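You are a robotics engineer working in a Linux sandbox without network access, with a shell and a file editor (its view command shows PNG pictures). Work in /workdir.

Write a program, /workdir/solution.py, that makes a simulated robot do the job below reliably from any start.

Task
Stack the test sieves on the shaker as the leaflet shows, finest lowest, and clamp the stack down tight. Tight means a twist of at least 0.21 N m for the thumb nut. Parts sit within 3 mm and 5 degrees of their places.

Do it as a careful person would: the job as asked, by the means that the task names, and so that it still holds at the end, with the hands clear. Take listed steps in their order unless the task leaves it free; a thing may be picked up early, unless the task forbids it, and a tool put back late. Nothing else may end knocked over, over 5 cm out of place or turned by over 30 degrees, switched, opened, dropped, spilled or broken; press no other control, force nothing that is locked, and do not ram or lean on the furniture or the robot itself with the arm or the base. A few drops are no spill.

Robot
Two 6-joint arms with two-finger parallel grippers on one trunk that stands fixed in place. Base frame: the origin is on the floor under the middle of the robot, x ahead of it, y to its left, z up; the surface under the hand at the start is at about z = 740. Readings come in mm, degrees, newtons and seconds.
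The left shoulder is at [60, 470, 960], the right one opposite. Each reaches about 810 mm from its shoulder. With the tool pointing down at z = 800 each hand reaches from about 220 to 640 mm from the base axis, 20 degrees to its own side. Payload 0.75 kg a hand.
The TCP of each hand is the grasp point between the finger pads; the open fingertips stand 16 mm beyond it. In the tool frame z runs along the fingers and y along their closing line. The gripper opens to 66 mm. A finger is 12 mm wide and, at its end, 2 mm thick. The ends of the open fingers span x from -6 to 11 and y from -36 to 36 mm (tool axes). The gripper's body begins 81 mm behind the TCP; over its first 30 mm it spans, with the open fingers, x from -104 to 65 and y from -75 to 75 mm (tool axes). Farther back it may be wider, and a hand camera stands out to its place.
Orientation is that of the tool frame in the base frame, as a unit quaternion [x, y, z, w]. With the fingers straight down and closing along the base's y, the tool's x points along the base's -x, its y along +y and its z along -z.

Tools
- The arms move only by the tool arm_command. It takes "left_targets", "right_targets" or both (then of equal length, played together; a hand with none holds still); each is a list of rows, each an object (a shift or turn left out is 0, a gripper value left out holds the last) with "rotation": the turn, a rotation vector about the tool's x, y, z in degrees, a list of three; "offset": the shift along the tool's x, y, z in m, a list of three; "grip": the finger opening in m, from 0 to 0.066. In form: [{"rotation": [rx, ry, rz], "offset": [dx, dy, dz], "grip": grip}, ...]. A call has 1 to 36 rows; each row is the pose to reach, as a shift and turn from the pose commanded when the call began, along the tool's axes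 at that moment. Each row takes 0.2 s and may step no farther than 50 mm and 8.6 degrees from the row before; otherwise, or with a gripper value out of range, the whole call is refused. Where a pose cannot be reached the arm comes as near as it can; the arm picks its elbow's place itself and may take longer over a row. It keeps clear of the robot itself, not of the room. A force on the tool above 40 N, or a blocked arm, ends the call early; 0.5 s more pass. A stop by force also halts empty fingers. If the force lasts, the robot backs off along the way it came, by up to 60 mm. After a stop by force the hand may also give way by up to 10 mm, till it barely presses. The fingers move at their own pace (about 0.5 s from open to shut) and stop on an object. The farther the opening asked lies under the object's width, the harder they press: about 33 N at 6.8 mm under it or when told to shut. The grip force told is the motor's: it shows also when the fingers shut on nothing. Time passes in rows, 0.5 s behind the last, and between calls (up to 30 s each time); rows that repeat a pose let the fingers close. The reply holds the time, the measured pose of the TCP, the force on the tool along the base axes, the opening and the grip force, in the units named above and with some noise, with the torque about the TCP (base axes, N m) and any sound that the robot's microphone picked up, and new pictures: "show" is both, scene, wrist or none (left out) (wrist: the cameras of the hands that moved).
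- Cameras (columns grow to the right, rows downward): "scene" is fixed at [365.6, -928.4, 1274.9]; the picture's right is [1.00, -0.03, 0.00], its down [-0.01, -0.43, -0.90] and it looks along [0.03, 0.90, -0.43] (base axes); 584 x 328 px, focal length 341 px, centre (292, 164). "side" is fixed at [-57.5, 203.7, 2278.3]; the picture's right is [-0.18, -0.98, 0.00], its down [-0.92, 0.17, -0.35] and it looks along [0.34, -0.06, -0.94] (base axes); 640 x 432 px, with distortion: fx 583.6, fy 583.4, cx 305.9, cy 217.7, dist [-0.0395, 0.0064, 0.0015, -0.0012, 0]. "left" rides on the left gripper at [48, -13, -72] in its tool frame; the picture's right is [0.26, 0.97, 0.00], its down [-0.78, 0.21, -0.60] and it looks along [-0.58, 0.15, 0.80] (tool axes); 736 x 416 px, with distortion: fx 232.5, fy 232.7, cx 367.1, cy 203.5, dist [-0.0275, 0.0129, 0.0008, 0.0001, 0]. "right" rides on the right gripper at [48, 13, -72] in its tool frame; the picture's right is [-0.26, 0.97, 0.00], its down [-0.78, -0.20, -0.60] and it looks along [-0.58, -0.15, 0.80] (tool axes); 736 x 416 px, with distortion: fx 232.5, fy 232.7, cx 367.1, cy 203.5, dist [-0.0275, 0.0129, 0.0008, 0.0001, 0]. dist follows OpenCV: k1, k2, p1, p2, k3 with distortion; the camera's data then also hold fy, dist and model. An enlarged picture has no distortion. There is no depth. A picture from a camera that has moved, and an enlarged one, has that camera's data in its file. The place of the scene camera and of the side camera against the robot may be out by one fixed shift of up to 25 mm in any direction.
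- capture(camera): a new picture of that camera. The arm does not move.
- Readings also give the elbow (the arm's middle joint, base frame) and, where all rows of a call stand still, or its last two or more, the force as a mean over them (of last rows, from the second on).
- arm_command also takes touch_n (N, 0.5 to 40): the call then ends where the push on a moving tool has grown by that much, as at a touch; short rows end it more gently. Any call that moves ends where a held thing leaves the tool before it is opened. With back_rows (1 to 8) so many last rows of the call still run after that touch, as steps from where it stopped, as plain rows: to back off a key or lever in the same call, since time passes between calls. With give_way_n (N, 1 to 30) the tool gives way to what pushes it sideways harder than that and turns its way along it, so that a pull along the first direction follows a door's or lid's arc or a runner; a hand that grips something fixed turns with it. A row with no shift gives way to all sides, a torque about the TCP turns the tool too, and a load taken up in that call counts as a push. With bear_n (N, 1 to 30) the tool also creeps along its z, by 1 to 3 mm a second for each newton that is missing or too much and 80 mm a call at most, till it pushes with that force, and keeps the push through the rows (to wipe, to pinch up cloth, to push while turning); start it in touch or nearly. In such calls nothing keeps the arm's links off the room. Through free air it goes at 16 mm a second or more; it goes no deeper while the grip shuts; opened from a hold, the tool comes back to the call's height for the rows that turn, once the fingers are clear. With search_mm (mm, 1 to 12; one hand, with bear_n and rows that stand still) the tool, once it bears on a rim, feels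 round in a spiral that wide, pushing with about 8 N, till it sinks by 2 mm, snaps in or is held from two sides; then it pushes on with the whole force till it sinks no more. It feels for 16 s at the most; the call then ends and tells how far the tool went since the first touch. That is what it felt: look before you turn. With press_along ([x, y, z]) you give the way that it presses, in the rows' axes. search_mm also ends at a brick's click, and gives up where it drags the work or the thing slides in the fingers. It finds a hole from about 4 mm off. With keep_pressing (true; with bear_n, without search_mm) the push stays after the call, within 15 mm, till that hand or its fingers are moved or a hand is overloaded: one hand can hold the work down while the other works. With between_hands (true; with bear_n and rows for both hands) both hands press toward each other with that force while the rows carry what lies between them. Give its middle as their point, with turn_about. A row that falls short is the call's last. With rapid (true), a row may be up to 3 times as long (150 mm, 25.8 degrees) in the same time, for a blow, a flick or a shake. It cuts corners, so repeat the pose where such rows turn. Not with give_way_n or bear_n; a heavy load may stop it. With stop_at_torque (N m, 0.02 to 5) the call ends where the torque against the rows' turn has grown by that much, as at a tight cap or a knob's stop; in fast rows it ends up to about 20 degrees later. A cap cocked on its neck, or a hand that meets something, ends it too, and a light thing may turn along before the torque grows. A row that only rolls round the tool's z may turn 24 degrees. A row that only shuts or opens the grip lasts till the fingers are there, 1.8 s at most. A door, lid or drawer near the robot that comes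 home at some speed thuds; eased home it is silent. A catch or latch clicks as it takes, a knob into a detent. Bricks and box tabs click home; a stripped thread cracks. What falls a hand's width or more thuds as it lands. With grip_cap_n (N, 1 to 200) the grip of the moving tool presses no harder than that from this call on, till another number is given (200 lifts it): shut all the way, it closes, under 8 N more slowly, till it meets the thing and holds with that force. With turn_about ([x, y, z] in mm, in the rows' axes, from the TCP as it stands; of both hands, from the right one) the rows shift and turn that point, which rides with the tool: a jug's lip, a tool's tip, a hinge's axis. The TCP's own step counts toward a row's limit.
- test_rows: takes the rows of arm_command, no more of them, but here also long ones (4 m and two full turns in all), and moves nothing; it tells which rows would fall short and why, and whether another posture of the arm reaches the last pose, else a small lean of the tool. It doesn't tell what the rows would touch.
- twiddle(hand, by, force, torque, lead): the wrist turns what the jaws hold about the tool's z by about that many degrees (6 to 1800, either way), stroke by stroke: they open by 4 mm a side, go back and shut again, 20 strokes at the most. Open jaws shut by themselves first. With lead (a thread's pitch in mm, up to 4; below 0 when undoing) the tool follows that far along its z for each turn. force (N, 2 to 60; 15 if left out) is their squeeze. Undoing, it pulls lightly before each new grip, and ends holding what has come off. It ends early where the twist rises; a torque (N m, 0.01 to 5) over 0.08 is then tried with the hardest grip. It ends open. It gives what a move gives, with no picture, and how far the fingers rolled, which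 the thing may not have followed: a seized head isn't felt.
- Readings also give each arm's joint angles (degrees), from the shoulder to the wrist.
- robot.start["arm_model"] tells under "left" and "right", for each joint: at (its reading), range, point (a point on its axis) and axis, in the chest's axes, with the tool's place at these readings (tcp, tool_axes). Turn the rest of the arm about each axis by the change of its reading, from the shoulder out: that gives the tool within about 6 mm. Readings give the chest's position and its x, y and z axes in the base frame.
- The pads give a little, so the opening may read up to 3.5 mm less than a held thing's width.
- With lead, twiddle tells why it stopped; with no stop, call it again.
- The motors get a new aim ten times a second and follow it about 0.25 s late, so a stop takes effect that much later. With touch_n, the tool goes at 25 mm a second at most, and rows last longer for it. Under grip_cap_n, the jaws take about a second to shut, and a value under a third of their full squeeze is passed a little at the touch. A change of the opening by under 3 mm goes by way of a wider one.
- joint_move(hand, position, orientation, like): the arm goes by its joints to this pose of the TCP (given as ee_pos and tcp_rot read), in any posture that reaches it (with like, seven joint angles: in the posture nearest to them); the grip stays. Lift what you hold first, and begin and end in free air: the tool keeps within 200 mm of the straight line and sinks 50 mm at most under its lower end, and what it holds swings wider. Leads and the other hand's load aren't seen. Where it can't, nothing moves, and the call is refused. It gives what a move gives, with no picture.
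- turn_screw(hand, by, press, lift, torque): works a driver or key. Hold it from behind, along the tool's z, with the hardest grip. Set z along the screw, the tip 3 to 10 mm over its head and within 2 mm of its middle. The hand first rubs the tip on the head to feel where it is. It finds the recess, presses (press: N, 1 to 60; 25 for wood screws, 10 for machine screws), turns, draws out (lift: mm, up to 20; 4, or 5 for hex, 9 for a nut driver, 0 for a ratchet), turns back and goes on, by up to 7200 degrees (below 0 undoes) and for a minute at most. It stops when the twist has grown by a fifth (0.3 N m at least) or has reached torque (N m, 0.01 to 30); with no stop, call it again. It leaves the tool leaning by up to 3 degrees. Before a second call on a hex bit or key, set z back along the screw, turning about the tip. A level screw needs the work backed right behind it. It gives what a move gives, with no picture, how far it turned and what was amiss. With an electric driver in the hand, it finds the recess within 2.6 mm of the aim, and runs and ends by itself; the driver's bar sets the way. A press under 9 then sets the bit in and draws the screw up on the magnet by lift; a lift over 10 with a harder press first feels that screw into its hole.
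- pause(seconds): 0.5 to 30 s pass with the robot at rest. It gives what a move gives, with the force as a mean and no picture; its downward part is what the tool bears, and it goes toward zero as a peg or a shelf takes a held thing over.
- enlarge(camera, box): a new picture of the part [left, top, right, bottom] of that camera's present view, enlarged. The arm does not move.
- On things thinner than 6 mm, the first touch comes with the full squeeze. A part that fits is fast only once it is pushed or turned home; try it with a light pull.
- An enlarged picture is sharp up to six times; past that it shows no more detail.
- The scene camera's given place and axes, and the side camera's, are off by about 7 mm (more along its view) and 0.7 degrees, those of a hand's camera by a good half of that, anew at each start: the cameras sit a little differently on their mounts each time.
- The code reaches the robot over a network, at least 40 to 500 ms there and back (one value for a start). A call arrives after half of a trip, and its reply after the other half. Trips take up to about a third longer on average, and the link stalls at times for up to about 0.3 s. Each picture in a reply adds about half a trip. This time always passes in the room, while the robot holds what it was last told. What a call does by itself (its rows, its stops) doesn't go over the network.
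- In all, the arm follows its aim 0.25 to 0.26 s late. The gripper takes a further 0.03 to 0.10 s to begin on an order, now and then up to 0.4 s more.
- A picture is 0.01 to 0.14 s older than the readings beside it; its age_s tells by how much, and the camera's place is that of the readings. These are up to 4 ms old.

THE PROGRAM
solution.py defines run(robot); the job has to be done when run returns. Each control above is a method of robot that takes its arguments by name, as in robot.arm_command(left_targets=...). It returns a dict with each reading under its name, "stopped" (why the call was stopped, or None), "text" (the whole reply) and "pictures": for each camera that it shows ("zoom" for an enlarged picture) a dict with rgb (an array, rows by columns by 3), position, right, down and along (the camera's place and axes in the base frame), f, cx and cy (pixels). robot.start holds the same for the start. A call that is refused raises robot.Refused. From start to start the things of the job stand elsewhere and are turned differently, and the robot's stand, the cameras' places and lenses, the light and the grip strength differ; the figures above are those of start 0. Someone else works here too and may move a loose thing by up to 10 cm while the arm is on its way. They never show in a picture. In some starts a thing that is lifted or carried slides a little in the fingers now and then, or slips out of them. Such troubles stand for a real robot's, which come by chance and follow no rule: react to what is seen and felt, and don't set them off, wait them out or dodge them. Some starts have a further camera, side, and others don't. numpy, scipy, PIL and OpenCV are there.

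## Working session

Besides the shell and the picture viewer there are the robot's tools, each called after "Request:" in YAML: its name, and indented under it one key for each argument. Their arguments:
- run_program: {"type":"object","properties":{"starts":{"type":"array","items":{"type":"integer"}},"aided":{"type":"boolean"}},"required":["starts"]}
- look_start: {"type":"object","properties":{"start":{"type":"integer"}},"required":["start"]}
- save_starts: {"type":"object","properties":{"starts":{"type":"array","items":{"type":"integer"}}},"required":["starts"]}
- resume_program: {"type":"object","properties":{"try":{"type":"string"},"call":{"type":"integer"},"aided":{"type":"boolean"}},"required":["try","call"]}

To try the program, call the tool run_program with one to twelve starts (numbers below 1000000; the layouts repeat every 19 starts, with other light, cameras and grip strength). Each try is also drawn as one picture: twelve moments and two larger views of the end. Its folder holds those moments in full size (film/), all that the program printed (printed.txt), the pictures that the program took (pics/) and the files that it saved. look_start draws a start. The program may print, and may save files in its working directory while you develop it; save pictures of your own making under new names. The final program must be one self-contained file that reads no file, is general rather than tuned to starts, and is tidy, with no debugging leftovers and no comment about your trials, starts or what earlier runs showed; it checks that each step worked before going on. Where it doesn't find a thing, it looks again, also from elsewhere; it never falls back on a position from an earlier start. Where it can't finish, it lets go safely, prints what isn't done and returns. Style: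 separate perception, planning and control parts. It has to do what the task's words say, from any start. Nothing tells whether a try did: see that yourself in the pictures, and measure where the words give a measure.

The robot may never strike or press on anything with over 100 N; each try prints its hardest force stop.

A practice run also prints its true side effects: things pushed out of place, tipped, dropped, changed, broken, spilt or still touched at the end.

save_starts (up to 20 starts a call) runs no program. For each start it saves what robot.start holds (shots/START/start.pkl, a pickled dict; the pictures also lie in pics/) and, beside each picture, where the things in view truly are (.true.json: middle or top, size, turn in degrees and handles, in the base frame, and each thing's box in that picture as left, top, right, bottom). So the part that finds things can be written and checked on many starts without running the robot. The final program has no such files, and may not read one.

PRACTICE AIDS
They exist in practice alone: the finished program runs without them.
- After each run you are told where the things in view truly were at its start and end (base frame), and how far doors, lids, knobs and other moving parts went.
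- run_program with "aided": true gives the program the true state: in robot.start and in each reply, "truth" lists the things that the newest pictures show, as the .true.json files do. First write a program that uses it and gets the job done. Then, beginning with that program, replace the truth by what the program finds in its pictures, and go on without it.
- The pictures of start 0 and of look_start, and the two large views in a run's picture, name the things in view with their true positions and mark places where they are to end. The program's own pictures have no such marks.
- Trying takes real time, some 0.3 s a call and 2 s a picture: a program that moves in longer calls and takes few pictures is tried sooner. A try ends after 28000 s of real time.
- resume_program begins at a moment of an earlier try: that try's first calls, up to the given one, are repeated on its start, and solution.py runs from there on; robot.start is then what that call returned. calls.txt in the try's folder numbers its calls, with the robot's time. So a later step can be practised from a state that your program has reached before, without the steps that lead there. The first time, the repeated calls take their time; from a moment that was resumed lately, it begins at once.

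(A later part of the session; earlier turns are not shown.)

```bash
cd /workdir; wc -l src/*.py; cat src/a_base.py src/b_models.py src/c_belief.py
```

```text
   128 src/a_base.py
   276 src/b_models.py
   140 src/c_belief.py
   154 src/d_vision.py
   233 src/e_scene.py
   393 src/f_plan.py
   215 src/g_control.py
   519 src/h_job.py
  2058 total
"""Stacks the test sieves on the shaker and clamps the stack down.

Parts: geometry, models, perception, planning, control and the job itself.
Lengths are in mm, angles in radians, poses are 4 x 4 matrices. A part's frame
lies in the middle of its top face, with z up.
"""
import itertools
import math
from contextlib import contextmanager

import cv2
import numpy as np
from numpy.linalg import inv, norm
from scipy.ndimage import gaussian_filter1d, maximum_filter
from scipy.optimize import minimize
from scipy.spatial.distance import cdist
from scipy.spatial.transform import Rotation

DEG = math.pi / 180
TABLE_Z = 740.0
HANDS = ("left", "right")
OTHER = {"left": "right", "right": "left"}


class Trouble(Exception):
    """A step did not work out and may be tried again."""


class Stopped(Trouble):
    """The robot ended a move early."""


# ---------------------------------------------------------------- geometry

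def shift(x=0.0, y=0.0, z=0.0):
    pose = np.eye(4)
    pose[:3, 3] = x, y, z
    return pose


def turn_y(angle):
    c, s = math.cos(angle), math.sin(angle)
    return np.array([[c, 0, s, 0], [0, 1, 0, 0], [-s, 0, c, 0], [0, 0, 0, 1.0]])


def turn_z(angle):
    c, s = math.cos(angle), math.sin(angle)
    return np.array([[c, -s, 0, 0], [s, c, 0, 0], [0, 0, 1, 0], [0, 0, 0, 1.0]])


def to_pose(step):
    """The pose given by a shift and a rotation vector."""
    pose = shift(*step[:3])
    pose[:3, :3] = cv2.Rodrigues(np.array(step[3:], float))[0]
    return pose


def to_step(pose):
    return np.r_[pose[:3, 3], Rotation.from_matrix(pose[:3, :3]).as_rotvec()]


def carry(pose, points):
    return points @ pose[:3, :3].T + pose[:3, 3]


def adjoint(pose):
    """Takes a small motion in the axes of pose to the axes that pose is given in."""
    out = np.zeros((6, 6))
    out[:3, :3] = out[3:, 3:] = pose[:3, :3]
    out[:3, 3:] = np.cross(pose[:3, 3], pose[:3, :3].T).T
    return out


def blend(a, b, share):
    return a @ to_pose(share * to_step(inv(a) @ b))


def wrap(angle, period=2 * math.pi):
    return (angle + period / 2) % period - period / 2


def heading(pose):
    return math.atan2(pose[1, 0], pose[0, 0])


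def tilt(pose):
    return math.acos(np.clip(pose[2, 2], -1, 1))


def toward(angle):
    return np.array([math.cos(angle), math.sin(angle), 0])


def upright(x, y, z, yaw=0.0):
    return shift(x, y, z) @ turn_z(yaw)


def tool_down(yaw, lean=0.0):
    """Fingers down. The camera is on the side opposite to yaw; lean lowers that side."""
    return turn_z(yaw) @ turn_y(math.pi - lean)


# Convex solids are arrays of planes: outward normal and offset.

def block(low, high):
    return np.r_[np.c_[np.eye(3), -np.array(high, float)], np.c_[-np.eye(3), low]]


def prism(radius, low, high, y=0.0, sides=20):
    a = np.arange(sides) * 2 * math.pi / sides
    walls = np.c_[np.cos(a), np.sin(a), 0 * a, -radius * math.cos(math.pi / sides) - y * np.sin(a)]
    return np.r_[walls, [[0, 0, 1, -high], [0, 0, -1, low]]]


def distance_to(solid, points):
    return (points @ solid[:, :3].T + solid[:, 3]).max(1)


def hidden_by(solid, points, eye, margin):
    """Which points the solid, grown by margin, hides from the eye."""
    a = points @ solid[:, :3].T + solid[:, 3] - margin
    b = solid[:, :3] @ eye + solid[:, 3] - margin
    t = a / np.where(abs(a - b) < 1e-9, 1e-9, a - b)
    enter = np.where(a > 0, np.where(b > 0, 2, t), 0).max(1)
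    leave = np.where((a <= 0) & (b > 0), t, 1).min(1)
    return enter < leave


# ------------------------------------------------------------------ models
# An edge is an array of rows: a point and the edge's direction there. A part's shape gives its
# edges and solids, the angle after which it looks the same (period, 0 if round), how far a fit of
# it is trusted (doubt), how it is gripped, and how deep it sinks into its seat (entry).

def circle(radius, z, count, x=0.0, y=0.0):
    a = (np.arange(count) + 0.5) * 2 * math.pi / count
    c, s = np.cos(a), np.sin(a)
    return np.c_[x + radius * c, y + radius * s, z + 0 * a, -s, c, 0 * a]


def line(a, b, count):
    a, b = np.array(a, float), np.array(b, float)
    share = (np.arange(count)[:, None] + 0.5) / count
    return np.c_[a + share * (b - a), np.tile((b - a) / norm(b - a), (count, 1))]


def outline(half_x, half_y, z, spacing):
    corners = [(half_x, half_y, z), (-half_x, half_y, z), (-half_x, -half_y, z), (half_x, -half_y, z)]
    return np.vstack([line(corners[i - 1], corners[i], max(3, int(math.dist(corners[i - 1], corners[i]) / spacing)))
                      for i in range(4)])


def facing(edge, eye):
    """The part of an anticlockwise edge whose wall faces the eye."""
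    sight = eye - edge[:, :3]
    return edge[sight[:, 0] * edge[:, 4] - sight[:, 1] * edge[:, 3] > 0.05 * norm(sight, axis=1)]


def seen_into(edge, eye, radius):
    """The part of a sunken edge that shows through the round opening at z = 0."""
    share = -edge[:, 2:3] / (eye[2] - edge[:, 2:3])
    return edge[norm(edge[:, :2] + share * (eye[:2] - edge[:, :2]), axis=1) < radius]


def not_behind(solids, edge, eye):
    for solid in solids:
        edge = edge[~hidden_by(solid, edge[:, :3], eye, -0.5)]
    return edge


def flanks(radius, low, high, count, eye, y=0.0):
    """The two outlines of an upright cylinder."""
    reach = math.hypot(eye[0], eye[1] - y)
    if reach < radius + 0.25 * abs(eye[2] - high):
        return np.zeros((0, 6))
    a = math.atan2(eye[1] - y, eye[0]) + np.array([-1, 1]) * math.acos(radius / reach)
    return np.vstack([line((u, v, low), (u, v, high), count)
                      for u, v in zip(radius * np.cos(a), y + radius * np.sin(a))])


def chamfered(radius, size, count, eye, outward=1):
    """The top edge of a wall, outside (1) or inside (-1), where its chamfer shows."""
    low, high = circle(radius, -size, count), circle(radius - outward * size, 0, count)
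    normal = np.c_[outward * low[:, :2] / radius, np.ones(count)]
    return np.where((((eye - low[:, :3]) * normal).sum(1) > 0)[:, None], low, high)


class Sieve:
    radius, bore, pitch, height = 38.5, 36.0, 18.0, 24.0
    floor, chamfer, label = (32.8, -16.0), 0.45, 22 * DEG
    period, doubt = 0.0, 0.15
    solids = [prism(radius, -pitch, 0)]
    stencil = np.r_[circle(radius, 0, 120), circle(bore, 0, 120)]
    pinch, width, opening, entry = (37.25, 0, -6.0), 2.5, 20.0, 6.0
    settling = 1, 1, 2, 2.5, 2.5, 1
    twists, leans = (-math.pi / 2, math.pi / 2), (0, 7, 14, 21, 28, 35, 42, 48, -10, -20, -35, -45)

    def edges(self, eye):
        return np.vstack([chamfered(self.radius, self.chamfer, 64, eye), chamfered(self.bore, self.chamfer, 64, eye, -1),
                          seen_into(circle(*self.floor, 40), eye, self.bore - 0.7),
                          facing(circle(self.radius, -self.pitch, 48), eye),
                          flanks(self.radius, -self.pitch + 2, -2, 4, eye)])


class Pan(Sieve):
    floor, chamfer = (36.0, -14.5), 0.3


class Cover:
    radius, knob, pitch, height = 38.5, 12.0, 21.0, 27.0
    disc = -18.0
    period, doubt = 0.0, 0.2
    solids = [prism(radius, -pitch, disc), prism(knob, disc, 0)]
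    stencil = np.r_[circle(radius, disc, 240)]
    pinch, width, opening, entry = (0, 0, -8.0), 24.0, 44.0, 6.0
    settling = 1, 1, 2, 2.5, 2.5, 1
    twists, leans = (0,), (0, 8, 16, 24, 30, 36, 42)

    def edges(self, eye):
        return np.vstack([not_behind(self.solids[1:], circle(self.radius, self.disc, 72), eye), circle(self.knob, 0, 36),
                          facing(circle(self.radius, -self.pitch, 48), eye),
                          facing(circle(self.knob, self.disc, 24), eye),
                          flanks(self.knob, self.disc + 1, -1, 7, eye)])


class Yoke:
    radius, half_width, height, pitch, span, hole = 95.0, 12.0, 14.0, 14.0, 78.0, 4.9
    period, doubt = math.pi, 0.2
    solids = [block((-radius, -half_width, -height), (radius, half_width, 0))]
    stencil = np.r_[outline(radius, half_width, 0, 3), outline(radius, half_width, 0, 0.7)[:34],
                    -outline(radius, half_width, 0, 0.7)[:34]]
    pinch, width, opening, entry = (0, 0, -5.5), 24.0, 44.0, 26.0
    settling = 1, 1, 2, 2.5, 2.5, 1
    twists, leans = (0,), (0, 8, 16, 24, 30, 35, -24, -32, -40, -46)

    def edges(self, eye):
        near, far = (0, -self.height) if eye[2] > -self.height / 2 else (-self.height, 0)
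        return np.vstack([outline(self.radius, self.half_width, near, 3.5),
                          facing(outline(self.radius, self.half_width, far, 6), eye),
                          circle(self.hole, near, 16, self.span), circle(self.hole, near, 16, -self.span)])


class Nut:
    radius, height, wheel, hole, lead = 16.0, 18.0, 12.0, 4.3, 1.25
    period, doubt = 0.0, 0.2
    solids = [prism(radius, -wheel, 0), prism(8.5, -height, -wheel)]
    stencil = np.r_[circle(radius - 0.5, 0, 60), circle(hole, 0, 16)]
    pinch, width, opening, entry = (0, 0, -6.0), 32.0, 50.0, 4.5
    settling = 0.5, 0.5, 1.5, 3, 3, 1
    twists, leans = (0,), (0, 8, 16, 24, 30, 36, 42, 47, -24, -32, -40)

    def edges(self, eye):
        return np.vstack([chamfered(self.radius, 1.05, 48, eye), circle(self.hole, 0, 24),
                          facing(circle(self.radius, -self.wheel, 36), eye),
                          flanks(self.radius + 0.25, 1 - self.wheel, -2, 6, eye)])


class Shaker:
    """Its frame lies in the middle of the deck."""
    radius, height, deck = 110.0, 45.5, (49.5, 94.6)
    ring, span, post, shoulder, stud, tip = 6.5, 78.0, 7.5, 172.0, 4.0, 198.0
    period, doubt = math.pi, 0.25
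    solids = [block((-72, -107, -height), (72, 107, -2)),
              prism(post, 0, shoulder, span, 10), prism(post, 0, shoulder, -span, 10),
              prism(stud, shoulder, tip, span, 10), prism(stud, shoulder, tip, -span, 10),
              block((-12, -135, -height), (12, 135, -37))]
    stencil = np.r_[outline(*deck, 0, 3), circle(36, ring, 60), circle(40, ring, 60)]

    def edges(self, eye):
        flat = np.r_[outline(*self.deck, 0, 7), circle(36, self.ring, 32), circle(40, self.ring, 32)]
        found = [not_behind(self.solids[1:], flat, eye)]
        for y in (-self.span, self.span):
            found += [flanks(self.post, 6, self.shoulder - 2, 22, eye, y), circle(self.post - 0.2, self.shoulder, 14, 0, y),
                      flanks(self.stud - 0.3, self.shoulder + 4, self.tip - 2, 6, eye, y)]
        return np.vstack(found)


class Stud:
    """The threaded end of one of the shaker's posts, in the shaker's frame."""
    radius, period, doubt = 40.0, math.pi, 0.15

    def __init__(self, y):
        self.y = y

    def edges(self, eye):
        return flanks(Shaker.stud - 0.3, Shaker.shoulder + 2, Shaker.tip - 1.5, 36, eye, self.y)


class Fingers:
    """The two fingers in the tool frame."""
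    tip, near, far, thickness = 14.0, 8.2, -1.7, 2.09
    pinch = shift((near + far) / 2, 0, tip - 5)
    radius, period, doubt = 33.0, 2 * math.pi, 0.1

    def __init__(self, opening):
        self.half = opening / 2 - 0.08
        self.solids = []
        for side in (-1, 1):
            planes = np.array([[0, 0, 1, -self.tip], [0, 0, -1, -81], [0, -side, 0, self.half],
                               [0, side, 0.47, -self.half - self.thickness - 0.47 * self.tip],
                               [1, 0, 0.23, -self.near - 0.23 * self.tip], [-1, 0, 0.38, self.far - 0.38 * self.tip]])
            self.solids.append(planes / norm(planes[:, :3], axis=1)[:, None])

    def edges(self, eye):
        found = []
        for side in (-1, 1):
            near, far = np.array([[self.near, side * self.half, self.tip], [self.far, side * self.half, self.tip]])
            ridge = near + (0, side * self.thickness, 0)
            outer, inner = np.array([[0.203, side * 0.442, -1], [-0.351, side * 0.099, -1]])
            found += [line(near - (1, 0, 0), far + (1, 0, 0), 8), line(ridge + 1.5 * outer, ridge + 38 * outer, 20),
                      line(far + 1.5 * inner, far + 42 * inner, 20)]
        return np.vstack(found)


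class Hook:
    """A wide, shallow grip on a far ring: one finger goes into it, and draws it to the other.

    Its frame lies at that finger, aside from the ring's middle.
    """
    aside, swerve = 24.0, 20
    pinch, opening = (34.0, 0, -1.5), 66.0
    twists, leans = Sieve.twists, range(-48, 49, 8)


class Rake:
    """The yoke, gripped near one end and swung down between the fingers, so that it lengthens them."""
    pinch, opening, light_grip = (-66.0, 0, -6.5), Yoke.opening, 4
    twists, leans = (0,), (-16, -8, 0, 8, 16, 24, 32)
    tip, slack = np.array([Yoke.radius, 0, -Yoke.height]), 10.0
    raised, raised_lean = 60 * DEG, 33 * DEG

    @classmethod
    def stood(cls, pose, angle):
        """The yoke's pose when it is raised about its tip by this angle."""
        return pose @ shift(*cls.tip) @ turn_y(angle) @ shift(*-cls.tip)

    @classmethod
    def arc(cls, tool, pose, angle, lean):
        """The tool's poses while it raises the yoke from pose by this angle, and itself leans by so much more."""
        pinch = (inv(pose) @ tool @ Fingers.pinch)[:3, 3]
        return [shift(*carry(cls.stood(pose, share * angle), pinch) - carry(pose, pinch))
                @ tool @ Fingers.pinch @ turn_y(-share * lean) @ inv(Fingers.pinch) for share in np.linspace(0, 1, 13)]

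    @classmethod
    def behind(cls, nut, course, pitch, skew):
        """The yoke's pose for drawing a nut along course: its tip is just off the table, its underside faces the nut."""
        pose = turn_z(course + math.pi) @ turn_y(pitch) @ turn_z(skew)
        rise = 3 + Yoke.half_width * abs(pose[2, 1])
        face = cls.tip + ((Nut.height - rise) / pose[2, 0], 0, 0)
        return shift(*nut[:3, 3] - (Nut.radius + cls.slack) * toward(course) - carry(pose, face)) @ pose


class Chain:
    """Kinematics of one arm: waist, shoulder, elbow, forearm roll, wrist pitch and hand roll."""
    LOW = np.array([-120, -80, 12, -120, 8, -171]) * DEG
    HIGH = np.array([120, 81, 150, 120, 124, 171]) * DEG
    SIGN = np.array([-1, 1, 1, -1, 1, -1])

    def __init__(self, model, chest):
        points = np.array(model["point"])
        self.shoulder = points[1] + chest
        self.upper, self.fore = math.dist(points[1], points[3]), math.dist(points[3], points[5])
        self.hand = math.dist(points[5], model["tcp"])

    def frames(self, q):
        """The frame behind each joint, and the tool's."""
        out = [shift(*self.shoulder) @ turn_z(-q[0])]
        for link in (turn_y(q[1]), shift(z=self.upper) @ turn_y(q[2]), shift(z=self.fore) @ turn_z(-q[3]),
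                     turn_y(q[4]), turn_z(-q[5]), shift(z=self.hand)):
            out.append(out[-1] @ link)
        return np.array(out)

    def tool(self, q):
        return self.frames(q)[-1]

    def bones(self, q):
        """Points along the forearm and the hand."""
        elbow, wrist, tool = self.frames(q)[[2, 3, 6], :3, 3]
        return np.r_[np.linspace(elbow, wrist, 7), np.linspace(wrist, tool, 5)[1:]]

    def twists(self, frames):
        """How each joint moves the tool, one column a joint."""
        axes = frames[range(6), :3, [2, 1, 1, 2, 1, 2]] * self.SIGN[:, None]
        return np.c_[np.cross(frames[:6, :3, 3], axes), axes].T

    def joints(self, pose):
        """The elbow-up posture for a pose; out of reach, the arm is stretched toward it."""
        x, y, z = pose[:3, 3] - self.hand * pose[:3, 2] - self.shoulder
        cosine = (x * x + y * y + z * z - self.upper ** 2 - self.fore ** 2) / (2 * self.upper * self.fore)
        elbow = math.acos(max(-1, min(1, cosine)))
        waist = -math.atan2(y, x)
        shoulder = math.atan2(math.hypot(x, y), z) - math.atan2(self.fore * math.sin(elbow),
                                                                self.upper + self.fore * math.cos(elbow))
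        r = (turn_z(-waist) @ turn_y(shoulder + elbow))[:3, :3].T @ pose[:3, :3]
        return np.array([waist, shoulder, elbow, -math.atan2(r[1, 2], r[0, 2]),
                         math.acos(max(-1, min(1, r[2, 2]))), -math.atan2(r[2, 1], -r[2, 0])])

    def too_far(self, pose):
        return norm(pose[:3, 3] - self.hand * pose[:3, 2] - self.shoulder) > self.upper + self.fore + 20

    def room(self, q, stretch=0.0):
        """The angle left to the nearest limit, if the shoulder went farther down by stretch."""
        return min((q - self.LOW).min(), (self.HIGH + (0, stretch, 0, 0, 0, 0) - q).min())


# -------------------------------------------------------------- perception

class Body:
    """A thing on the table (holder None, pose in the base frame) or in a hand (pose in its tool frame)."""

    def __init__(self, name, shape, slot):
        self.name, self.shape, self.slot = name, shape, slot
        self.pose = self.holder = None
        self.placed = self.label_known = False
        self.quality = 0.0


class Belief:
    """One Kalman filter over the poses of all things and the errors of both arms.

    An arm's true pose differs from its readings by an offset, a scale and a sag of the joints, by
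    the place of its base, and by a drift that is only the same at nearby poses.
    """
    OFFSET, SCALE, SAG, BASE, DRIFT, MOUNT = (slice(6 * i, 6 * i + 6) for i in range(6))
    SPREAD = np.r_[np.array([1.5, 1.5, 1.5, 3, 3, 3]) * DEG, [0.008] * 6, np.array([0, 1, 1, 1, 1, 0]) * 0.4 * DEG / 300,
                   [6, 6, 6], [0.5 * DEG] * 3, [0.8] * 3, [0.22 * DEG] * 3, [3, 3, 5], [0.6 * DEG] * 3]
    MID_POSTURE = np.array([0, 40, 70, 0, 70, 0]) * DEG

    def __init__(self, chains, mounts, shapes):
        self.chains, self.mounts = chains, mounts
        size = len(self.SPREAD)
        self.slots = {hand: np.arange(size) + size * i for i, hand in enumerate(HANDS)}
        self.errors = {hand: np.zeros(size) for hand in HANDS}
        self.postures, self.openings = {}, {}
        self.bodies = {name: Body(name, shape, np.arange(6) + 2 * size + 6 * i)
                       for i, (name, shape) in enumerate(shapes.items())}
        self.cov = np.diag(np.r_[self.SPREAD, self.SPREAD, np.zeros(6 * len(shapes))] ** 2)

    def known(self):
        return [body for body in self.bodies.values() if body.pose is not None]

    def _tool(self, hand, q):
        chain, error = self.chains[hand], self.errors[hand]
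        frames = chain.frames(q)
        twists = chain.twists(frames)
        lever = twists[2] + np.cross(twists[3:].T, carry(frames[-1], np.array([0, 0, -110.0])))[:, 2]
        away = q - self.MID_POSTURE
        about = shift(*chain.shoulder)
        pose = (about @ to_pose(error[self.BASE]) @ inv(about)
                @ chain.tool(q + error[self.OFFSET] + error[self.SCALE] * away + error[self.SAG] * lever))
        return pose @ to_pose(error[self.DRIFT]), np.c_[twists, twists * away, twists * lever,
                                                        adjoint(about), adjoint(pose), np.zeros((6, 6))]

    def tool(self, hand, q=None):
        """Where the tool truly is, now or in the posture q."""
        return self._tool(hand, self.postures[hand] if q is None else q)[0]

    def mount(self, hand):
        return self.mounts[hand] @ to_pose(self.errors[hand][self.MOUNT])

    def camera(self, hand):
        return self.tool(hand) @ self.mount(hand)

    def place(self, body):
        return body.pose if body.holder is None else self.tool(body.holder) @ body.pose

    def posture_for(self, hand, goal, rounds=4):
        """The posture to be read when the tool truly is at goal."""
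        chain, read = self.chains[hand], goal
        for _ in range(rounds):
            q = chain.joints(read)
            read = chain.tool(q) @ inv(self.tool(hand, q)) @ goal
        return chain.joints(read)

    def moved(self, hand, q):
        if hand in self.postures:
            step = to_step(inv(self.chains[hand].tool(self.postures[hand])) @ self.chains[hand].tool(q))
            keep = math.exp(-norm(step[:3]) / 200 - norm(step[3:]) / (45 * DEG))
            rows = self.slots[hand][self.DRIFT]
            self.errors[hand][self.DRIFT] *= keep
            self.cov[rows] *= keep
            self.cov[:, rows] *= keep
            self.cov[rows, rows] += (1 - keep ** 2) * self.SPREAD[self.DRIFT] ** 2
        self.postures[hand] = q

    def assume(self, body, pose, spread, holder=None):
        """Forgets what was known of a body's pose.

        The spread, in mm and degrees along its axes, is relative to the holder or else to the shaker.
        """
        body.pose, body.holder = pose, holder
        self.cov[body.slot] = self.cov[:, body.slot] = 0
        shaker = self.bodies["shaker"]
        if holder is None and body is not shaker:
            follow = adjoint(inv(pose) @ shaker.pose)
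            self.cov[body.slot] = follow @ self.cov[shaker.slot]
            self.cov[:, body.slot] = self.cov[:, shaker.slot] @ follow.T
        self.loosen(body, spread)

    def loosen(self, body, spread, about=None):
        """Lets a body move by this spread, along its own axes or those of the frame about."""
        motion = np.eye(6) if about is None else adjoint(inv(body.pose) @ about)
        motion = motion * spread * [1, 1, 1, DEG, DEG, DEG]
        self.cov[np.ix_(body.slot, body.slot)] += motion @ motion.T

    def respin(self, body, angle):
        """Turns the frame of a round body about its axis."""
        body.pose = body.pose @ turn_z(angle)
        change = adjoint(turn_z(-angle))
        self.cov[body.slot] = change @ self.cov[body.slot]
        self.cov[:, body.slot] = self.cov[:, body.slot] @ change.T

    def sight(self, hand, body):
        """A body's pose in a hand's camera, and how it depends on the state."""
        tool, by_arm = self._tool(hand, self.postures[hand])
        camera, place = tool @ self.mount(hand), self.place(body)
        motion = np.zeros((6, len(self.cov)))
        motion[:, self.slots[hand]] -= by_arm
        motion[:, self.slots[hand][self.MOUNT]] -= adjoint(camera)
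        if body.holder:
            motion[:, self.slots[body.holder]] += self._tool(body.holder, self.postures[body.holder])[1]
        if body.slot is not None:
            motion[:, body.slot] += adjoint(place)
        return inv(camera) @ place, adjoint(inv(place)) @ motion

    def absorb(self, hand, body, match):
        """Updates the state with a match of the body's edges in that hand's picture."""
        by_size = np.r_[(inv(match.pose)[:3, 3] - match.middle) / match.shape.radius, 0, 0, 0]
        doubt = match.shape.doubt * np.c_[adjoint(shift(*match.middle)) * [1, 1, 1, DEG, DEG, DEG], by_size]
        soften = inv(4 * np.eye(6) + match.information @ doubt @ doubt.T)
        information, pull = soften @ match.information, soften @ match.pull
        total = np.zeros(len(self.cov))
        for _ in range(3):
            pose, motion = self.sight(hand, body)
            gain = self.cov @ motion.T @ inv(np.eye(6) + information @ motion @ self.cov @ motion.T)
            change = gain @ (pull - information @ (to_step(inv(match.pose) @ pose) - motion @ total)) - total
            total += change
            for side in HANDS:
                self.errors[side] += change[self.slots[side]]
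            for other in self.known():
                other.pose = other.pose @ to_pose(change[other.slot])
        self.cov -= gain @ information @ motion @ self.cov
        self.cov = (self.cov + self.cov.T) / 2
```

```bash
cd /workdir; cat src/d_vision.py src/e_scene.py
```

```text
class View:
    """A picture from a hand's camera. Points are given in the camera's frame."""

    def __init__(self, hand, picture, opening):
        self.hand, self.rgb, self.opening = hand, np.asarray(picture["rgb"]), opening
        self.size = np.array(self.rgb.shape[1::-1])
        self.focal = np.array([picture["f"], picture.get("fy", picture["f"])])
        self.centre = np.array([picture["cx"], picture["cy"]]) - 0.5
        self.dist = picture.get("dist", np.zeros(5))
        self.tone = 16 * np.sqrt(self.rgb.astype(np.float32) + 8)
        self.fields = {}

    def project(self, points):
        flat = np.clip(points[..., :2] / np.maximum(points[..., 2:], 1e-3), -3, 3)
        x, y = flat[..., 0], flat[..., 1]
        k1, k2, p1, p2, k3 = self.dist
        r = x * x + y * y
        scale = 1 + r * (k1 + r * (k2 + r * k3))
        return self.centre + self.focal * np.stack([x * scale + 2 * p1 * x * y + p2 * (r + 2 * x * x),
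                                                    y * scale + 2 * p2 * x * y + p1 * (r + 2 * y * y)], -1)

    def contains(self, points, border=4):
        pixels = self.project(points)
        return ((pixels > border) & (pixels < self.size - 1 - border)).all(-1) & (points[..., 2] > 10)

    def field(self, blur):
        if blur not in self.fields:
            self.fields[blur] = cv2.GaussianBlur(edge_field(self.tone), (0, 0), blur)
        return self.fields[blur]

    def nearest_edges(self, pixels, normals, spread):
        """For each pixel, the offset along its normal to the likeliest edge, and that edge's weight."""
        width = int(2.5 * spread) + 1
        across = pixels[:, None] + np.arange(-width - 4, width + 5)[:, None] * normals[:, None]
        along = (normals[:, ::-1] * (1, -1))[:, None]
        profile = sum(sample(self.tone, across + k * along) for k in range(-2, 3)) / 5
        slope = norm(gaussian_filter1d(profile, 0.9, axis=1, order=1), axis=-1)[:, 3:-3]
        before, here, after = slope[:, :-2], slope[:, 1:-1], slope[:, 2:]
        peak = (here >= before) & (here > after) & (here > 1.2)
        offset = np.arange(-width, width + 1) + peak * (before - after) / (2 * np.minimum(before - 2 * here + after, -1e-6))
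        weight = peak * here / (here + 4) * np.exp(-0.5 * (offset / spread) ** 2)
        best = np.arange(len(pixels)), weight.argmax(1)
        return offset[best], weight[best]


def sample(image, pixels):
    return cv2.remap(image, pixels.astype(np.float32), None, cv2.INTER_LINEAR, borderMode=cv2.BORDER_REPLICATE)


def edge_field(tone):
    """Edge strength, from 0 to 1, as a vector at twice the angle of the edge's normal."""
    smooth = cv2.GaussianBlur(tone, (0, 0), 0.8)
    gx, gy = cv2.Sobel(smooth, -1, 1, 0) / 8, cv2.Sobel(smooth, -1, 0, 1) / 8
    field = np.dstack([(gx * gx - gy * gy).sum(2), (2 * gx * gy).sum(2)])
    slope = np.sqrt(norm(field, axis=2, keepdims=True))
    return field / (slope * (slope + 5) + 1e-6)


def doubled(normals):
    return np.c_[normals[:, 0] ** 2 - normals[:, 1] ** 2, 2 * normals[:, 0] * normals[:, 1]]


class Match:
    """A shape laid over a picture, and moved until its edges lie on the picture's."""
    DRAWS = np.random.default_rng(0).standard_normal((4000, 6))

    def __init__(self, view, shape, expected, cov, screens):
        self.view, self.shape, self.screens = view, shape, screens
        self.expected, self.cov = expected, cov + np.diag([1e-4] * 3 + [1e-8] * 3)
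        self.pose, self.score, self.support, self.share = expected, -np.inf, 0.0, 0.0
        self.information, self.pull = np.zeros((6, 6)), np.zeros(6)
        edges = self._visible(expected)
        if len(edges) < 12:
            return
        best = self._search(expected, edges, None)
        for _ in range(3):
            if best[2] > 0.97:
                break
            again = self._search(best[0], edges, 5.0)
            if again[1] < best[1] + 0.01:
                break
            best = again
        self.pose = best[0]
        edges = self._visible(self.pose)
        if len(edges) >= 12:
            self.middle = edges[:, :3].mean(0)
            self.pose, self.score, self.support, self.information, self.pull = self._refine(self.pose, edges, (1.5, 1.2, 1.2))

    def _visible(self, pose):
        edges = self.shape.edges(inv(pose)[:3, 3])
        points = carry(pose, edges[:, :3])
        shown = self.view.contains(points)
        shown[shown] = unscreened(points[shown], self.screens)
        self.share = shown.sum() / max(len(shown), 1)
        return edges[shown]

    def _linearise(self, pose, edges):
        """Pixels, edge normals, and the pixels' motion with the pose."""
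        points = carry(pose, edges[:, :3])
        pixels = self.view.project(points)
        by_shift = np.stack([self.view.project(points + 0.01 * axis) - pixels for axis in pose[:3, :3].T], -1) / 0.01
        motion = np.concatenate([by_shift, np.cross(edges[:, None, :3], by_shift)], -1)
        if not self.shape.period:
            motion[..., 5] = 0
        normals = (by_shift @ edges[:, 3:, None])[:, ::-1, 0] * (1, -1)
        return pixels, normals / (norm(normals, axis=1, keepdims=True) + 1e-9), motion

    def _search(self, pose, edges, within):
        """Draws poses round this one, at most some pixels away, and refines those that best fit the blurred edges."""
        pixels, normals, motion = self._linearise(pose, edges[::1 + len(edges) // 110])
        metric = np.einsum("nij,nik->jk", motion, motion) / len(pixels)
        cov = inv(inv(self.cov) + metric / within ** 2 * 2) if within else self.cov
        spread = math.sqrt(np.trace(metric @ cov) / 2)
        draws = self.DRAWS[:int(min(4000, 300 + 200 * spread))]
        steps = 1.2 * draws @ np.linalg.cholesky(cov).T
        moves = np.einsum("nij,mj->mni", motion, steps)
        blur = float(np.clip(round(spread / 5), 1, 6))
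        fits = (sample(self.view.field(blur), pixels + moves) * doubled(normals)).sum(2).mean(1)
        fits *= np.exp(-0.008 * (draws ** 2).sum(1))
        starts = [pose]
        for _ in range(int(min(6, 2 * spread))):
            best = fits.argmax()
            starts.append(pose @ to_pose(steps[best]))
            fits[norm(moves - moves[best], axis=2).mean(1) < 1.5 * blur] = -np.inf
        spreads = np.linspace(1 + 1.3 * blur, 1.2, 4)
        return max((self._refine(start, edges, spreads) for start in starts), key=lambda result: result[1])

    def _refine(self, pose, edges, spreads):
        prior = inv(self.cov)
        for spread in spreads:
            pixels, normals, motion = self._linearise(pose, edges)
            rows = np.einsum("ni,nij->nj", normals, motion)
            offsets, weights = self.view.nearest_edges(pixels, normals, spread)
            away, step = to_step(inv(self.expected) @ pose), np.zeros(6)
            for _ in range(3):
                trust = weights / (1 + ((offsets - rows @ step) / max(0.6, spread / 2.5)) ** 2)
                information, pull = rows.T @ (rows * trust[:, None]), rows.T @ (trust * offsets)
                step = np.linalg.solve(information + prior, pull - prior @ away)
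            pose = pose @ to_pose(step)
        self.surprise = (away + step) @ prior @ (away + step)
        score = weights.mean() - 0.002 * self.surprise
        return pose, score, (weights > 0.2).mean(), information, pull - information @ step


def unscreened(points, screens):
    """Which points no screen hides. A screen: solids, their frame's view of the camera, and a margin."""
    free = np.ones(len(points), bool)
    for solids, camera, margin in screens:
        local = carry(camera, points)
        for solid in solids:
            free &= ~hidden_by(solid, local, camera[:3, 3], margin)
    return free


RINGS = ("pan", "purple", "blue", "green", "yellow", "orange", "red", "black")
HUES = {"purple": 268, "blue": 214, "green": 135, "yellow": 47, "orange": 24, "red": 2}
STACK = RINGS + ("cover",)
NUTS = ("first nut", "second nut")
SHAPES = {"shaker": Shaker(), "pan": Pan(), **{name: Sieve() for name in RINGS[1:]},
          "cover": Cover(), "yoke": Yoke(), **{name: Nut() for name in NUTS}}


class Scene:
    """Finds the things in pictures and keeps the belief about them up to date."""
    CORNER, CELLS, CELL = np.array([200.0, -680.0]), (330, 760), 2.0
    ON_TABLE = (40, 40, 0.1, 0.1, 0.1, 4)
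    STEADY, SLID = (0.5, 0.3, 0.5, 0.7, 1.2, 0.7), (3, 0.6, 3.5, 3, 12, 4)

    def __init__(self, belief):
        self.belief, self.bodies = belief, belief.bodies

    def screens(self, view, body=None):
        camera = self.belief.camera(view.hand)
        found = [(other.shape.solids, inv(self.belief.place(other)) @ camera, -1.0)
                 for other in self.belief.known() if other is not body]
        return found + [(Fingers(opening).solids, inv(self.belief.tool(hand)) @ camera, 1.0)
                        for hand, opening in self.belief.openings.items()]

    def match(self, view, body, within=None, detail=None):
        """Fits a body, or a detail of it, in a picture; within says how many mm off its line of sight it may lie."""
        pose, motion = self.belief.sight(view.hand, body)
        cov = motion @ self.belief.cov @ motion.T
        if within:
            ray = inv(pose)[:3, 3] / norm(pose[:3, 3])
            across = np.c_[np.eye(3) - np.outer(ray, ray), np.zeros((3, 3))]
            cov = cov - cov @ across.T @ np.linalg.solve(across @ cov @ across.T + within ** 2 * np.eye(3), across @ cov)
        return Match(view, detail or body.shape, pose, cov, [] if body.slot is None else self.screens(view, body))

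    def track(self, view, body, support=0.6, share=0.25, detail=None):
        match = self.match(view, body, detail=detail)
        found = match.support >= support and match.share >= share
        if found:
            self.belief.absorb(view.hand, body, match)
            body.quality = max(body.quality, match.score * match.share)
        return found

    def track_load(self, view, body):
        """Tracks a held part, which lies about as before or has slid in the fingers."""
        before, fits = self.belief.cov.copy(), []
        for spread, handicap in ((self.STEADY, 0), (self.SLID, 0.02)):
            self.belief.cov = before.copy()
            self.belief.loosen(body, spread, Fingers.pinch)
            match = self.match(view, body)
            fits.append((match.score - handicap, self.belief.cov))
        self.belief.cov = max(fits, key=lambda fit: fit[0])[1]
        return self.track(view, body, 0.65, 0.12)

    def track_fingers(self, view):
        fingers = Body("fingers", Fingers(view.opening), None)
        fingers.pose, fingers.holder = np.eye(4), view.hand
        return self.track(view, fingers, 0.8)

    def shown(self, view, body):
        """The share of a body's outline that a picture should show."""
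        points = carry(self.belief.sight(view.hand, body)[0], body.shape.stencil[::4, :3])
        return (view.contains(points) & unscreened(points, self.screens(view, body))).mean()

    def candidates(self, view, shape, count):
        """The places on the table where the shape's outline best fits the picture, as seen from above."""
        top = TABLE_Z + shape.height
        cells = np.stack(np.indices(self.CELLS), -1) * self.CELL + self.CORNER
        points = carry(inv(self.belief.camera(view.hand)),
                       np.dstack([cells, np.full(self.CELLS, top + shape.stencil[0, 2])]))
        valid = cv2.erode(view.contains(points).astype(np.uint8), np.ones((5, 5)))
        field = cv2.GaussianBlur(edge_field(sample(view.tone, view.project(points))) * valid[..., None], (0, 0), 1.0)
        half = int(shape.radius / self.CELL) + 2
        yaws = np.arange(0, shape.period, 4 * DEG) if shape.period else [0.0]
        best, best_yaw = np.zeros(self.CELLS), np.zeros(self.CELLS)
        for yaw in yaws:
            spots = np.rint(carry(turn_z(yaw), shape.stencil[:, :3])[:, :2] / self.CELL).astype(int) + half
            along = carry(turn_z(yaw), shape.stencil[:, 3:])
            kernel = np.zeros((2 * half + 1, 2 * half + 1, 2), np.float32)
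            np.add.at(kernel, tuple(spots.T), doubled(along[:, :2] * (1, -1)) / len(spots))
            fit = sum(cv2.filter2D(field[..., i], -1, kernel[..., i], borderType=cv2.BORDER_CONSTANT) for i in (0, 1))
            best_yaw[fit > best] = yaw
            best = np.maximum(best, fit)
        peaks = np.argwhere((best == maximum_filter(best, 15)) & (best > 0.3))
        peaks = sorted(map(tuple, peaks), key=lambda cell: -best[cell])
        poses = [upright(*cells[cell], top, best_yaw[cell]) for cell in peaks]
        return [pose for pose in poses if not self.taken(pose, shape)][:count]

    def taken(self, pose, shape):
        """Whether a known thing stands where this one would."""
        girth = shape.half_width if isinstance(shape, Yoke) else min(shape.radius, 60)
        points = pose[None, :3, 3] + np.array([[0, 0, 0], [0, 0, -8], [0, 0, -16]])
        return any(distance_to(solid, carry(inv(other.pose), points)).min() < 0.6 * girth
                   for other in self.belief.known() if other.holder is None for solid in other.shape.solids)

    def colours(self, view, match, points):
        """The colours at these points of a matched body, over the colour of the table around it."""
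        eye, shape = inv(match.pose)[:3, 3], match.shape
        around = np.vstack([circle(shape.radius + gap, -shape.height, 40) for gap in (14, 24)])[:, :3]
        around = around[~hidden_by(shape.solids[0], around, eye, 3)]
        found = []
        for group in (points, around):
            group = carry(match.pose, group)
            group = group[view.contains(group, 1) & unscreened(group, match.screens)]
            if not len(group):
                return np.zeros((1, 3))
            found.append(sample(view.rgb, view.project(group)[None])[0].astype(float))
        table = found[1][found[1].sum(1) >= np.median(found[1].sum(1))]
        return found[0] / np.maximum(np.median(table, 0), 1)

    def paint(self, view, match):
        """Hue, saturation and lightness of a matched body."""
        eye, shape = inv(match.pose)[:3, 3], match.shape
        if isinstance(shape, Sieve):
            spots = np.vstack([circle(37.25, 0, 40), facing(circle(shape.radius, -9, 60), eye),
                               seen_into(circle(shape.bore, -8, 60), eye, shape.bore - 0.5)])
        elif isinstance(shape, Yoke):
            spots = outline(65, 6, 0, 5)
        else:
            spots = circle(0.7 * shape.radius, shape.stencil[0, 2], 40)
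        colours = self.colours(view, match, spots[:, :3])
        chroma = np.ptp(colours, axis=1) / (colours.max(1) + 0.05)
        vivid = np.median(colours[chroma >= np.median(chroma)], 0)
        hue, saturation, _ = cv2.cvtColor(vivid.astype(np.float32)[None, None], cv2.COLOR_RGB2HSV)[0, 0]
        return hue, saturation, np.percentile(colours.mean(1), 30)

    def trial(self, view, name, pose):
        """Fits the named body at a candidate place, without changing the belief."""
        body = self.bodies[name]
        kept = body.pose, body.holder, self.belief.cov.copy()
        self.belief.assume(body, pose, self.ON_TABLE)
        match = self.match(view, body, 9 if isinstance(body.shape, (Sieve, Cover, Nut)) else 4)
        body.pose, body.holder, self.belief.cov = kept
        return match

    def adopt(self, view, name, pose, match):
        body = self.bodies[name]
        self.belief.assume(body, pose, self.ON_TABLE)
        self.belief.absorb(view.hand, body, match)
        body.label_known, body.quality = False, match.score * match.share

    def find_shaker(self, view):
        for pose in self.candidates(view, SHAPES["shaker"], 3):
            pose = upright(*pose[:3, 3], wrap(heading(pose), math.pi))
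            match = self.trial(view, "shaker", pose)
            if match.support > 0.8 and match.share > 0.3:
                self.adopt(view, "shaker", pose, match)
                return True
        return False

    def ring_name(self, view, match):
        hue, saturation, lightness = self.paint(view, match)
        if saturation > 0.28:
            return min(HUES, key=lambda name: abs(wrap(hue - HUES[name], 360)))
        return "black" if lightness < 0.29 else "pan"

    def clutter(self, view, match):
        """The share of a body's surroundings that is not plain table."""
        eye, shape = inv(match.pose)[:3, 3], match.shape
        around = np.vstack([circle(shape.radius + gap, -shape.height, 60) for gap in (14, 24)])[:, :3]
        points = carry(match.pose, around[~hidden_by(shape.solids[0], around, eye, 10)])
        points = points[view.contains(points) & unscreened(points, match.screens)]
        return (norm(sample(view.field(1.0), view.project(points)[None]), axis=2) > 0.45).mean() if len(points) else 1.0

    def identify(self, view, kind, pose):
        """The name, pose and match of what lies at a candidate place, if it is one of the parts."""
        poses = {name: upright(*pose[:2, 3], TABLE_Z + SHAPES[name].height, heading(pose)) for name in SHAPES}
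        match = self.trial(view, kind, poses[kind])
        if match.share < 0.6 or kind != "yoke" and self.clutter(view, match) > 0.3:
            return None
        if self.taken(self.belief.camera(view.hand) @ match.pose, match.shape):
            return None
        name = kind
        if kind == "black" and match.score > 0.3:
            name = self.ring_name(view, match)
            if name == "pan":
                rivals = {rival: self.trial(view, rival, poses[rival]) for rival in ("pan", "cover")}
                name = max(rivals, key=lambda rival: rivals[rival].score)
                match = rivals[name]
        elif kind in NUTS:
            hue, saturation, lightness = self.paint(view, match)
            if not (25 < hue < 70 and saturation > 0.15 or lightness > 1.1 and match.score > 0.7):
                return None
            name = next((nut for nut in NUTS if self.bodies[nut].pose is None), None)
        least = 0.48 if name in STACK else 0.6
        return (name, poses[name], match) if name and match.score > least else None

    def sweep(self, view):
        """Checks the parts that a picture should show on the table, and looks in it for the missing ones."""
        shaker = self.bodies["shaker"]
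        if shaker.pose is None:
            if not self.find_shaker(view):
                return
        elif self.shown(view, shaker) > 0.3:
            self.track(view, shaker, 0.8, 0.2)
        eye = self.belief.camera(view.hand)[:2, 3]
        for body in sorted(self.belief.known(), key=lambda body: norm(body.pose[:2, 3] - eye)):
            if body is not shaker and not body.placed and not body.holder and self.shown(view, body) > 0.8:
                if not self.track(view, body, 0.65):
                    body.pose = None
        for kind, names in (("black", STACK), (NUTS[0], NUTS), ("yoke", ("yoke",))):
            if any(self.bodies[name].pose is None or self.bodies[name].quality < 0.5 for name in names):
                for pose in self.candidates(view, SHAPES[kind], len(names) + 3):
                    found = not self.taken(pose, SHAPES[kind]) and self.identify(view, kind, pose)
                    if found and self.outdoes(self.bodies[found[0]], found[2]):
                        self.adopt(view, *found)

    @staticmethod
    def outdoes(body, match):
        return body.pose is None or not body.placed and not body.holder and match.score * match.share > body.quality + 0.05

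    def read_label(self, view, body):
        """Turns a sieve's frame so that its x runs through the two labels."""
        pose = self.belief.sight(view.hand, body)[0]
        wall = circle(body.shape.radius, -9, 360)
        sight = inv(pose)[:3, 3] - wall[:, :3]
        points = carry(pose, wall[:, :3])
        seen = (sight[:, :2] * wall[:, :2]).sum(1) > 0.12 * body.shape.radius * norm(sight, axis=1)
        seen &= view.contains(points) & unscreened(points, self.screens(view, body))
        if seen.sum() < 90:
            return
        rows = np.stack([carry(pose @ shift(z=z), wall[seen, :3]) for z in np.linspace(-3.5, 3.5, 8)])
        colours = np.log(sample(view.rgb, view.project(rows)) + 5.0)
        white = (colours.min(2) - (0.8 * colours.max(2) if body.name in HUES else 0)).max(0)
        angles, yaws = np.arctan2(wall[seen, 1], wall[seen, 0]), np.arange(180) * DEG
        masks = (abs(wrap(angles - yaws[:, None], math.pi)) < body.shape.label).astype(float)
        masks -= masks.mean(1, keepdims=True)
        white -= white.mean()
        fits = masks @ white / (norm(masks, axis=1) * norm(white) + 1e-9)
        if fits.max() > 0.7 and white.std() > 0.1:
            self.belief.respin(body, yaws[fits.argmax()])
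            body.label_known = True
```

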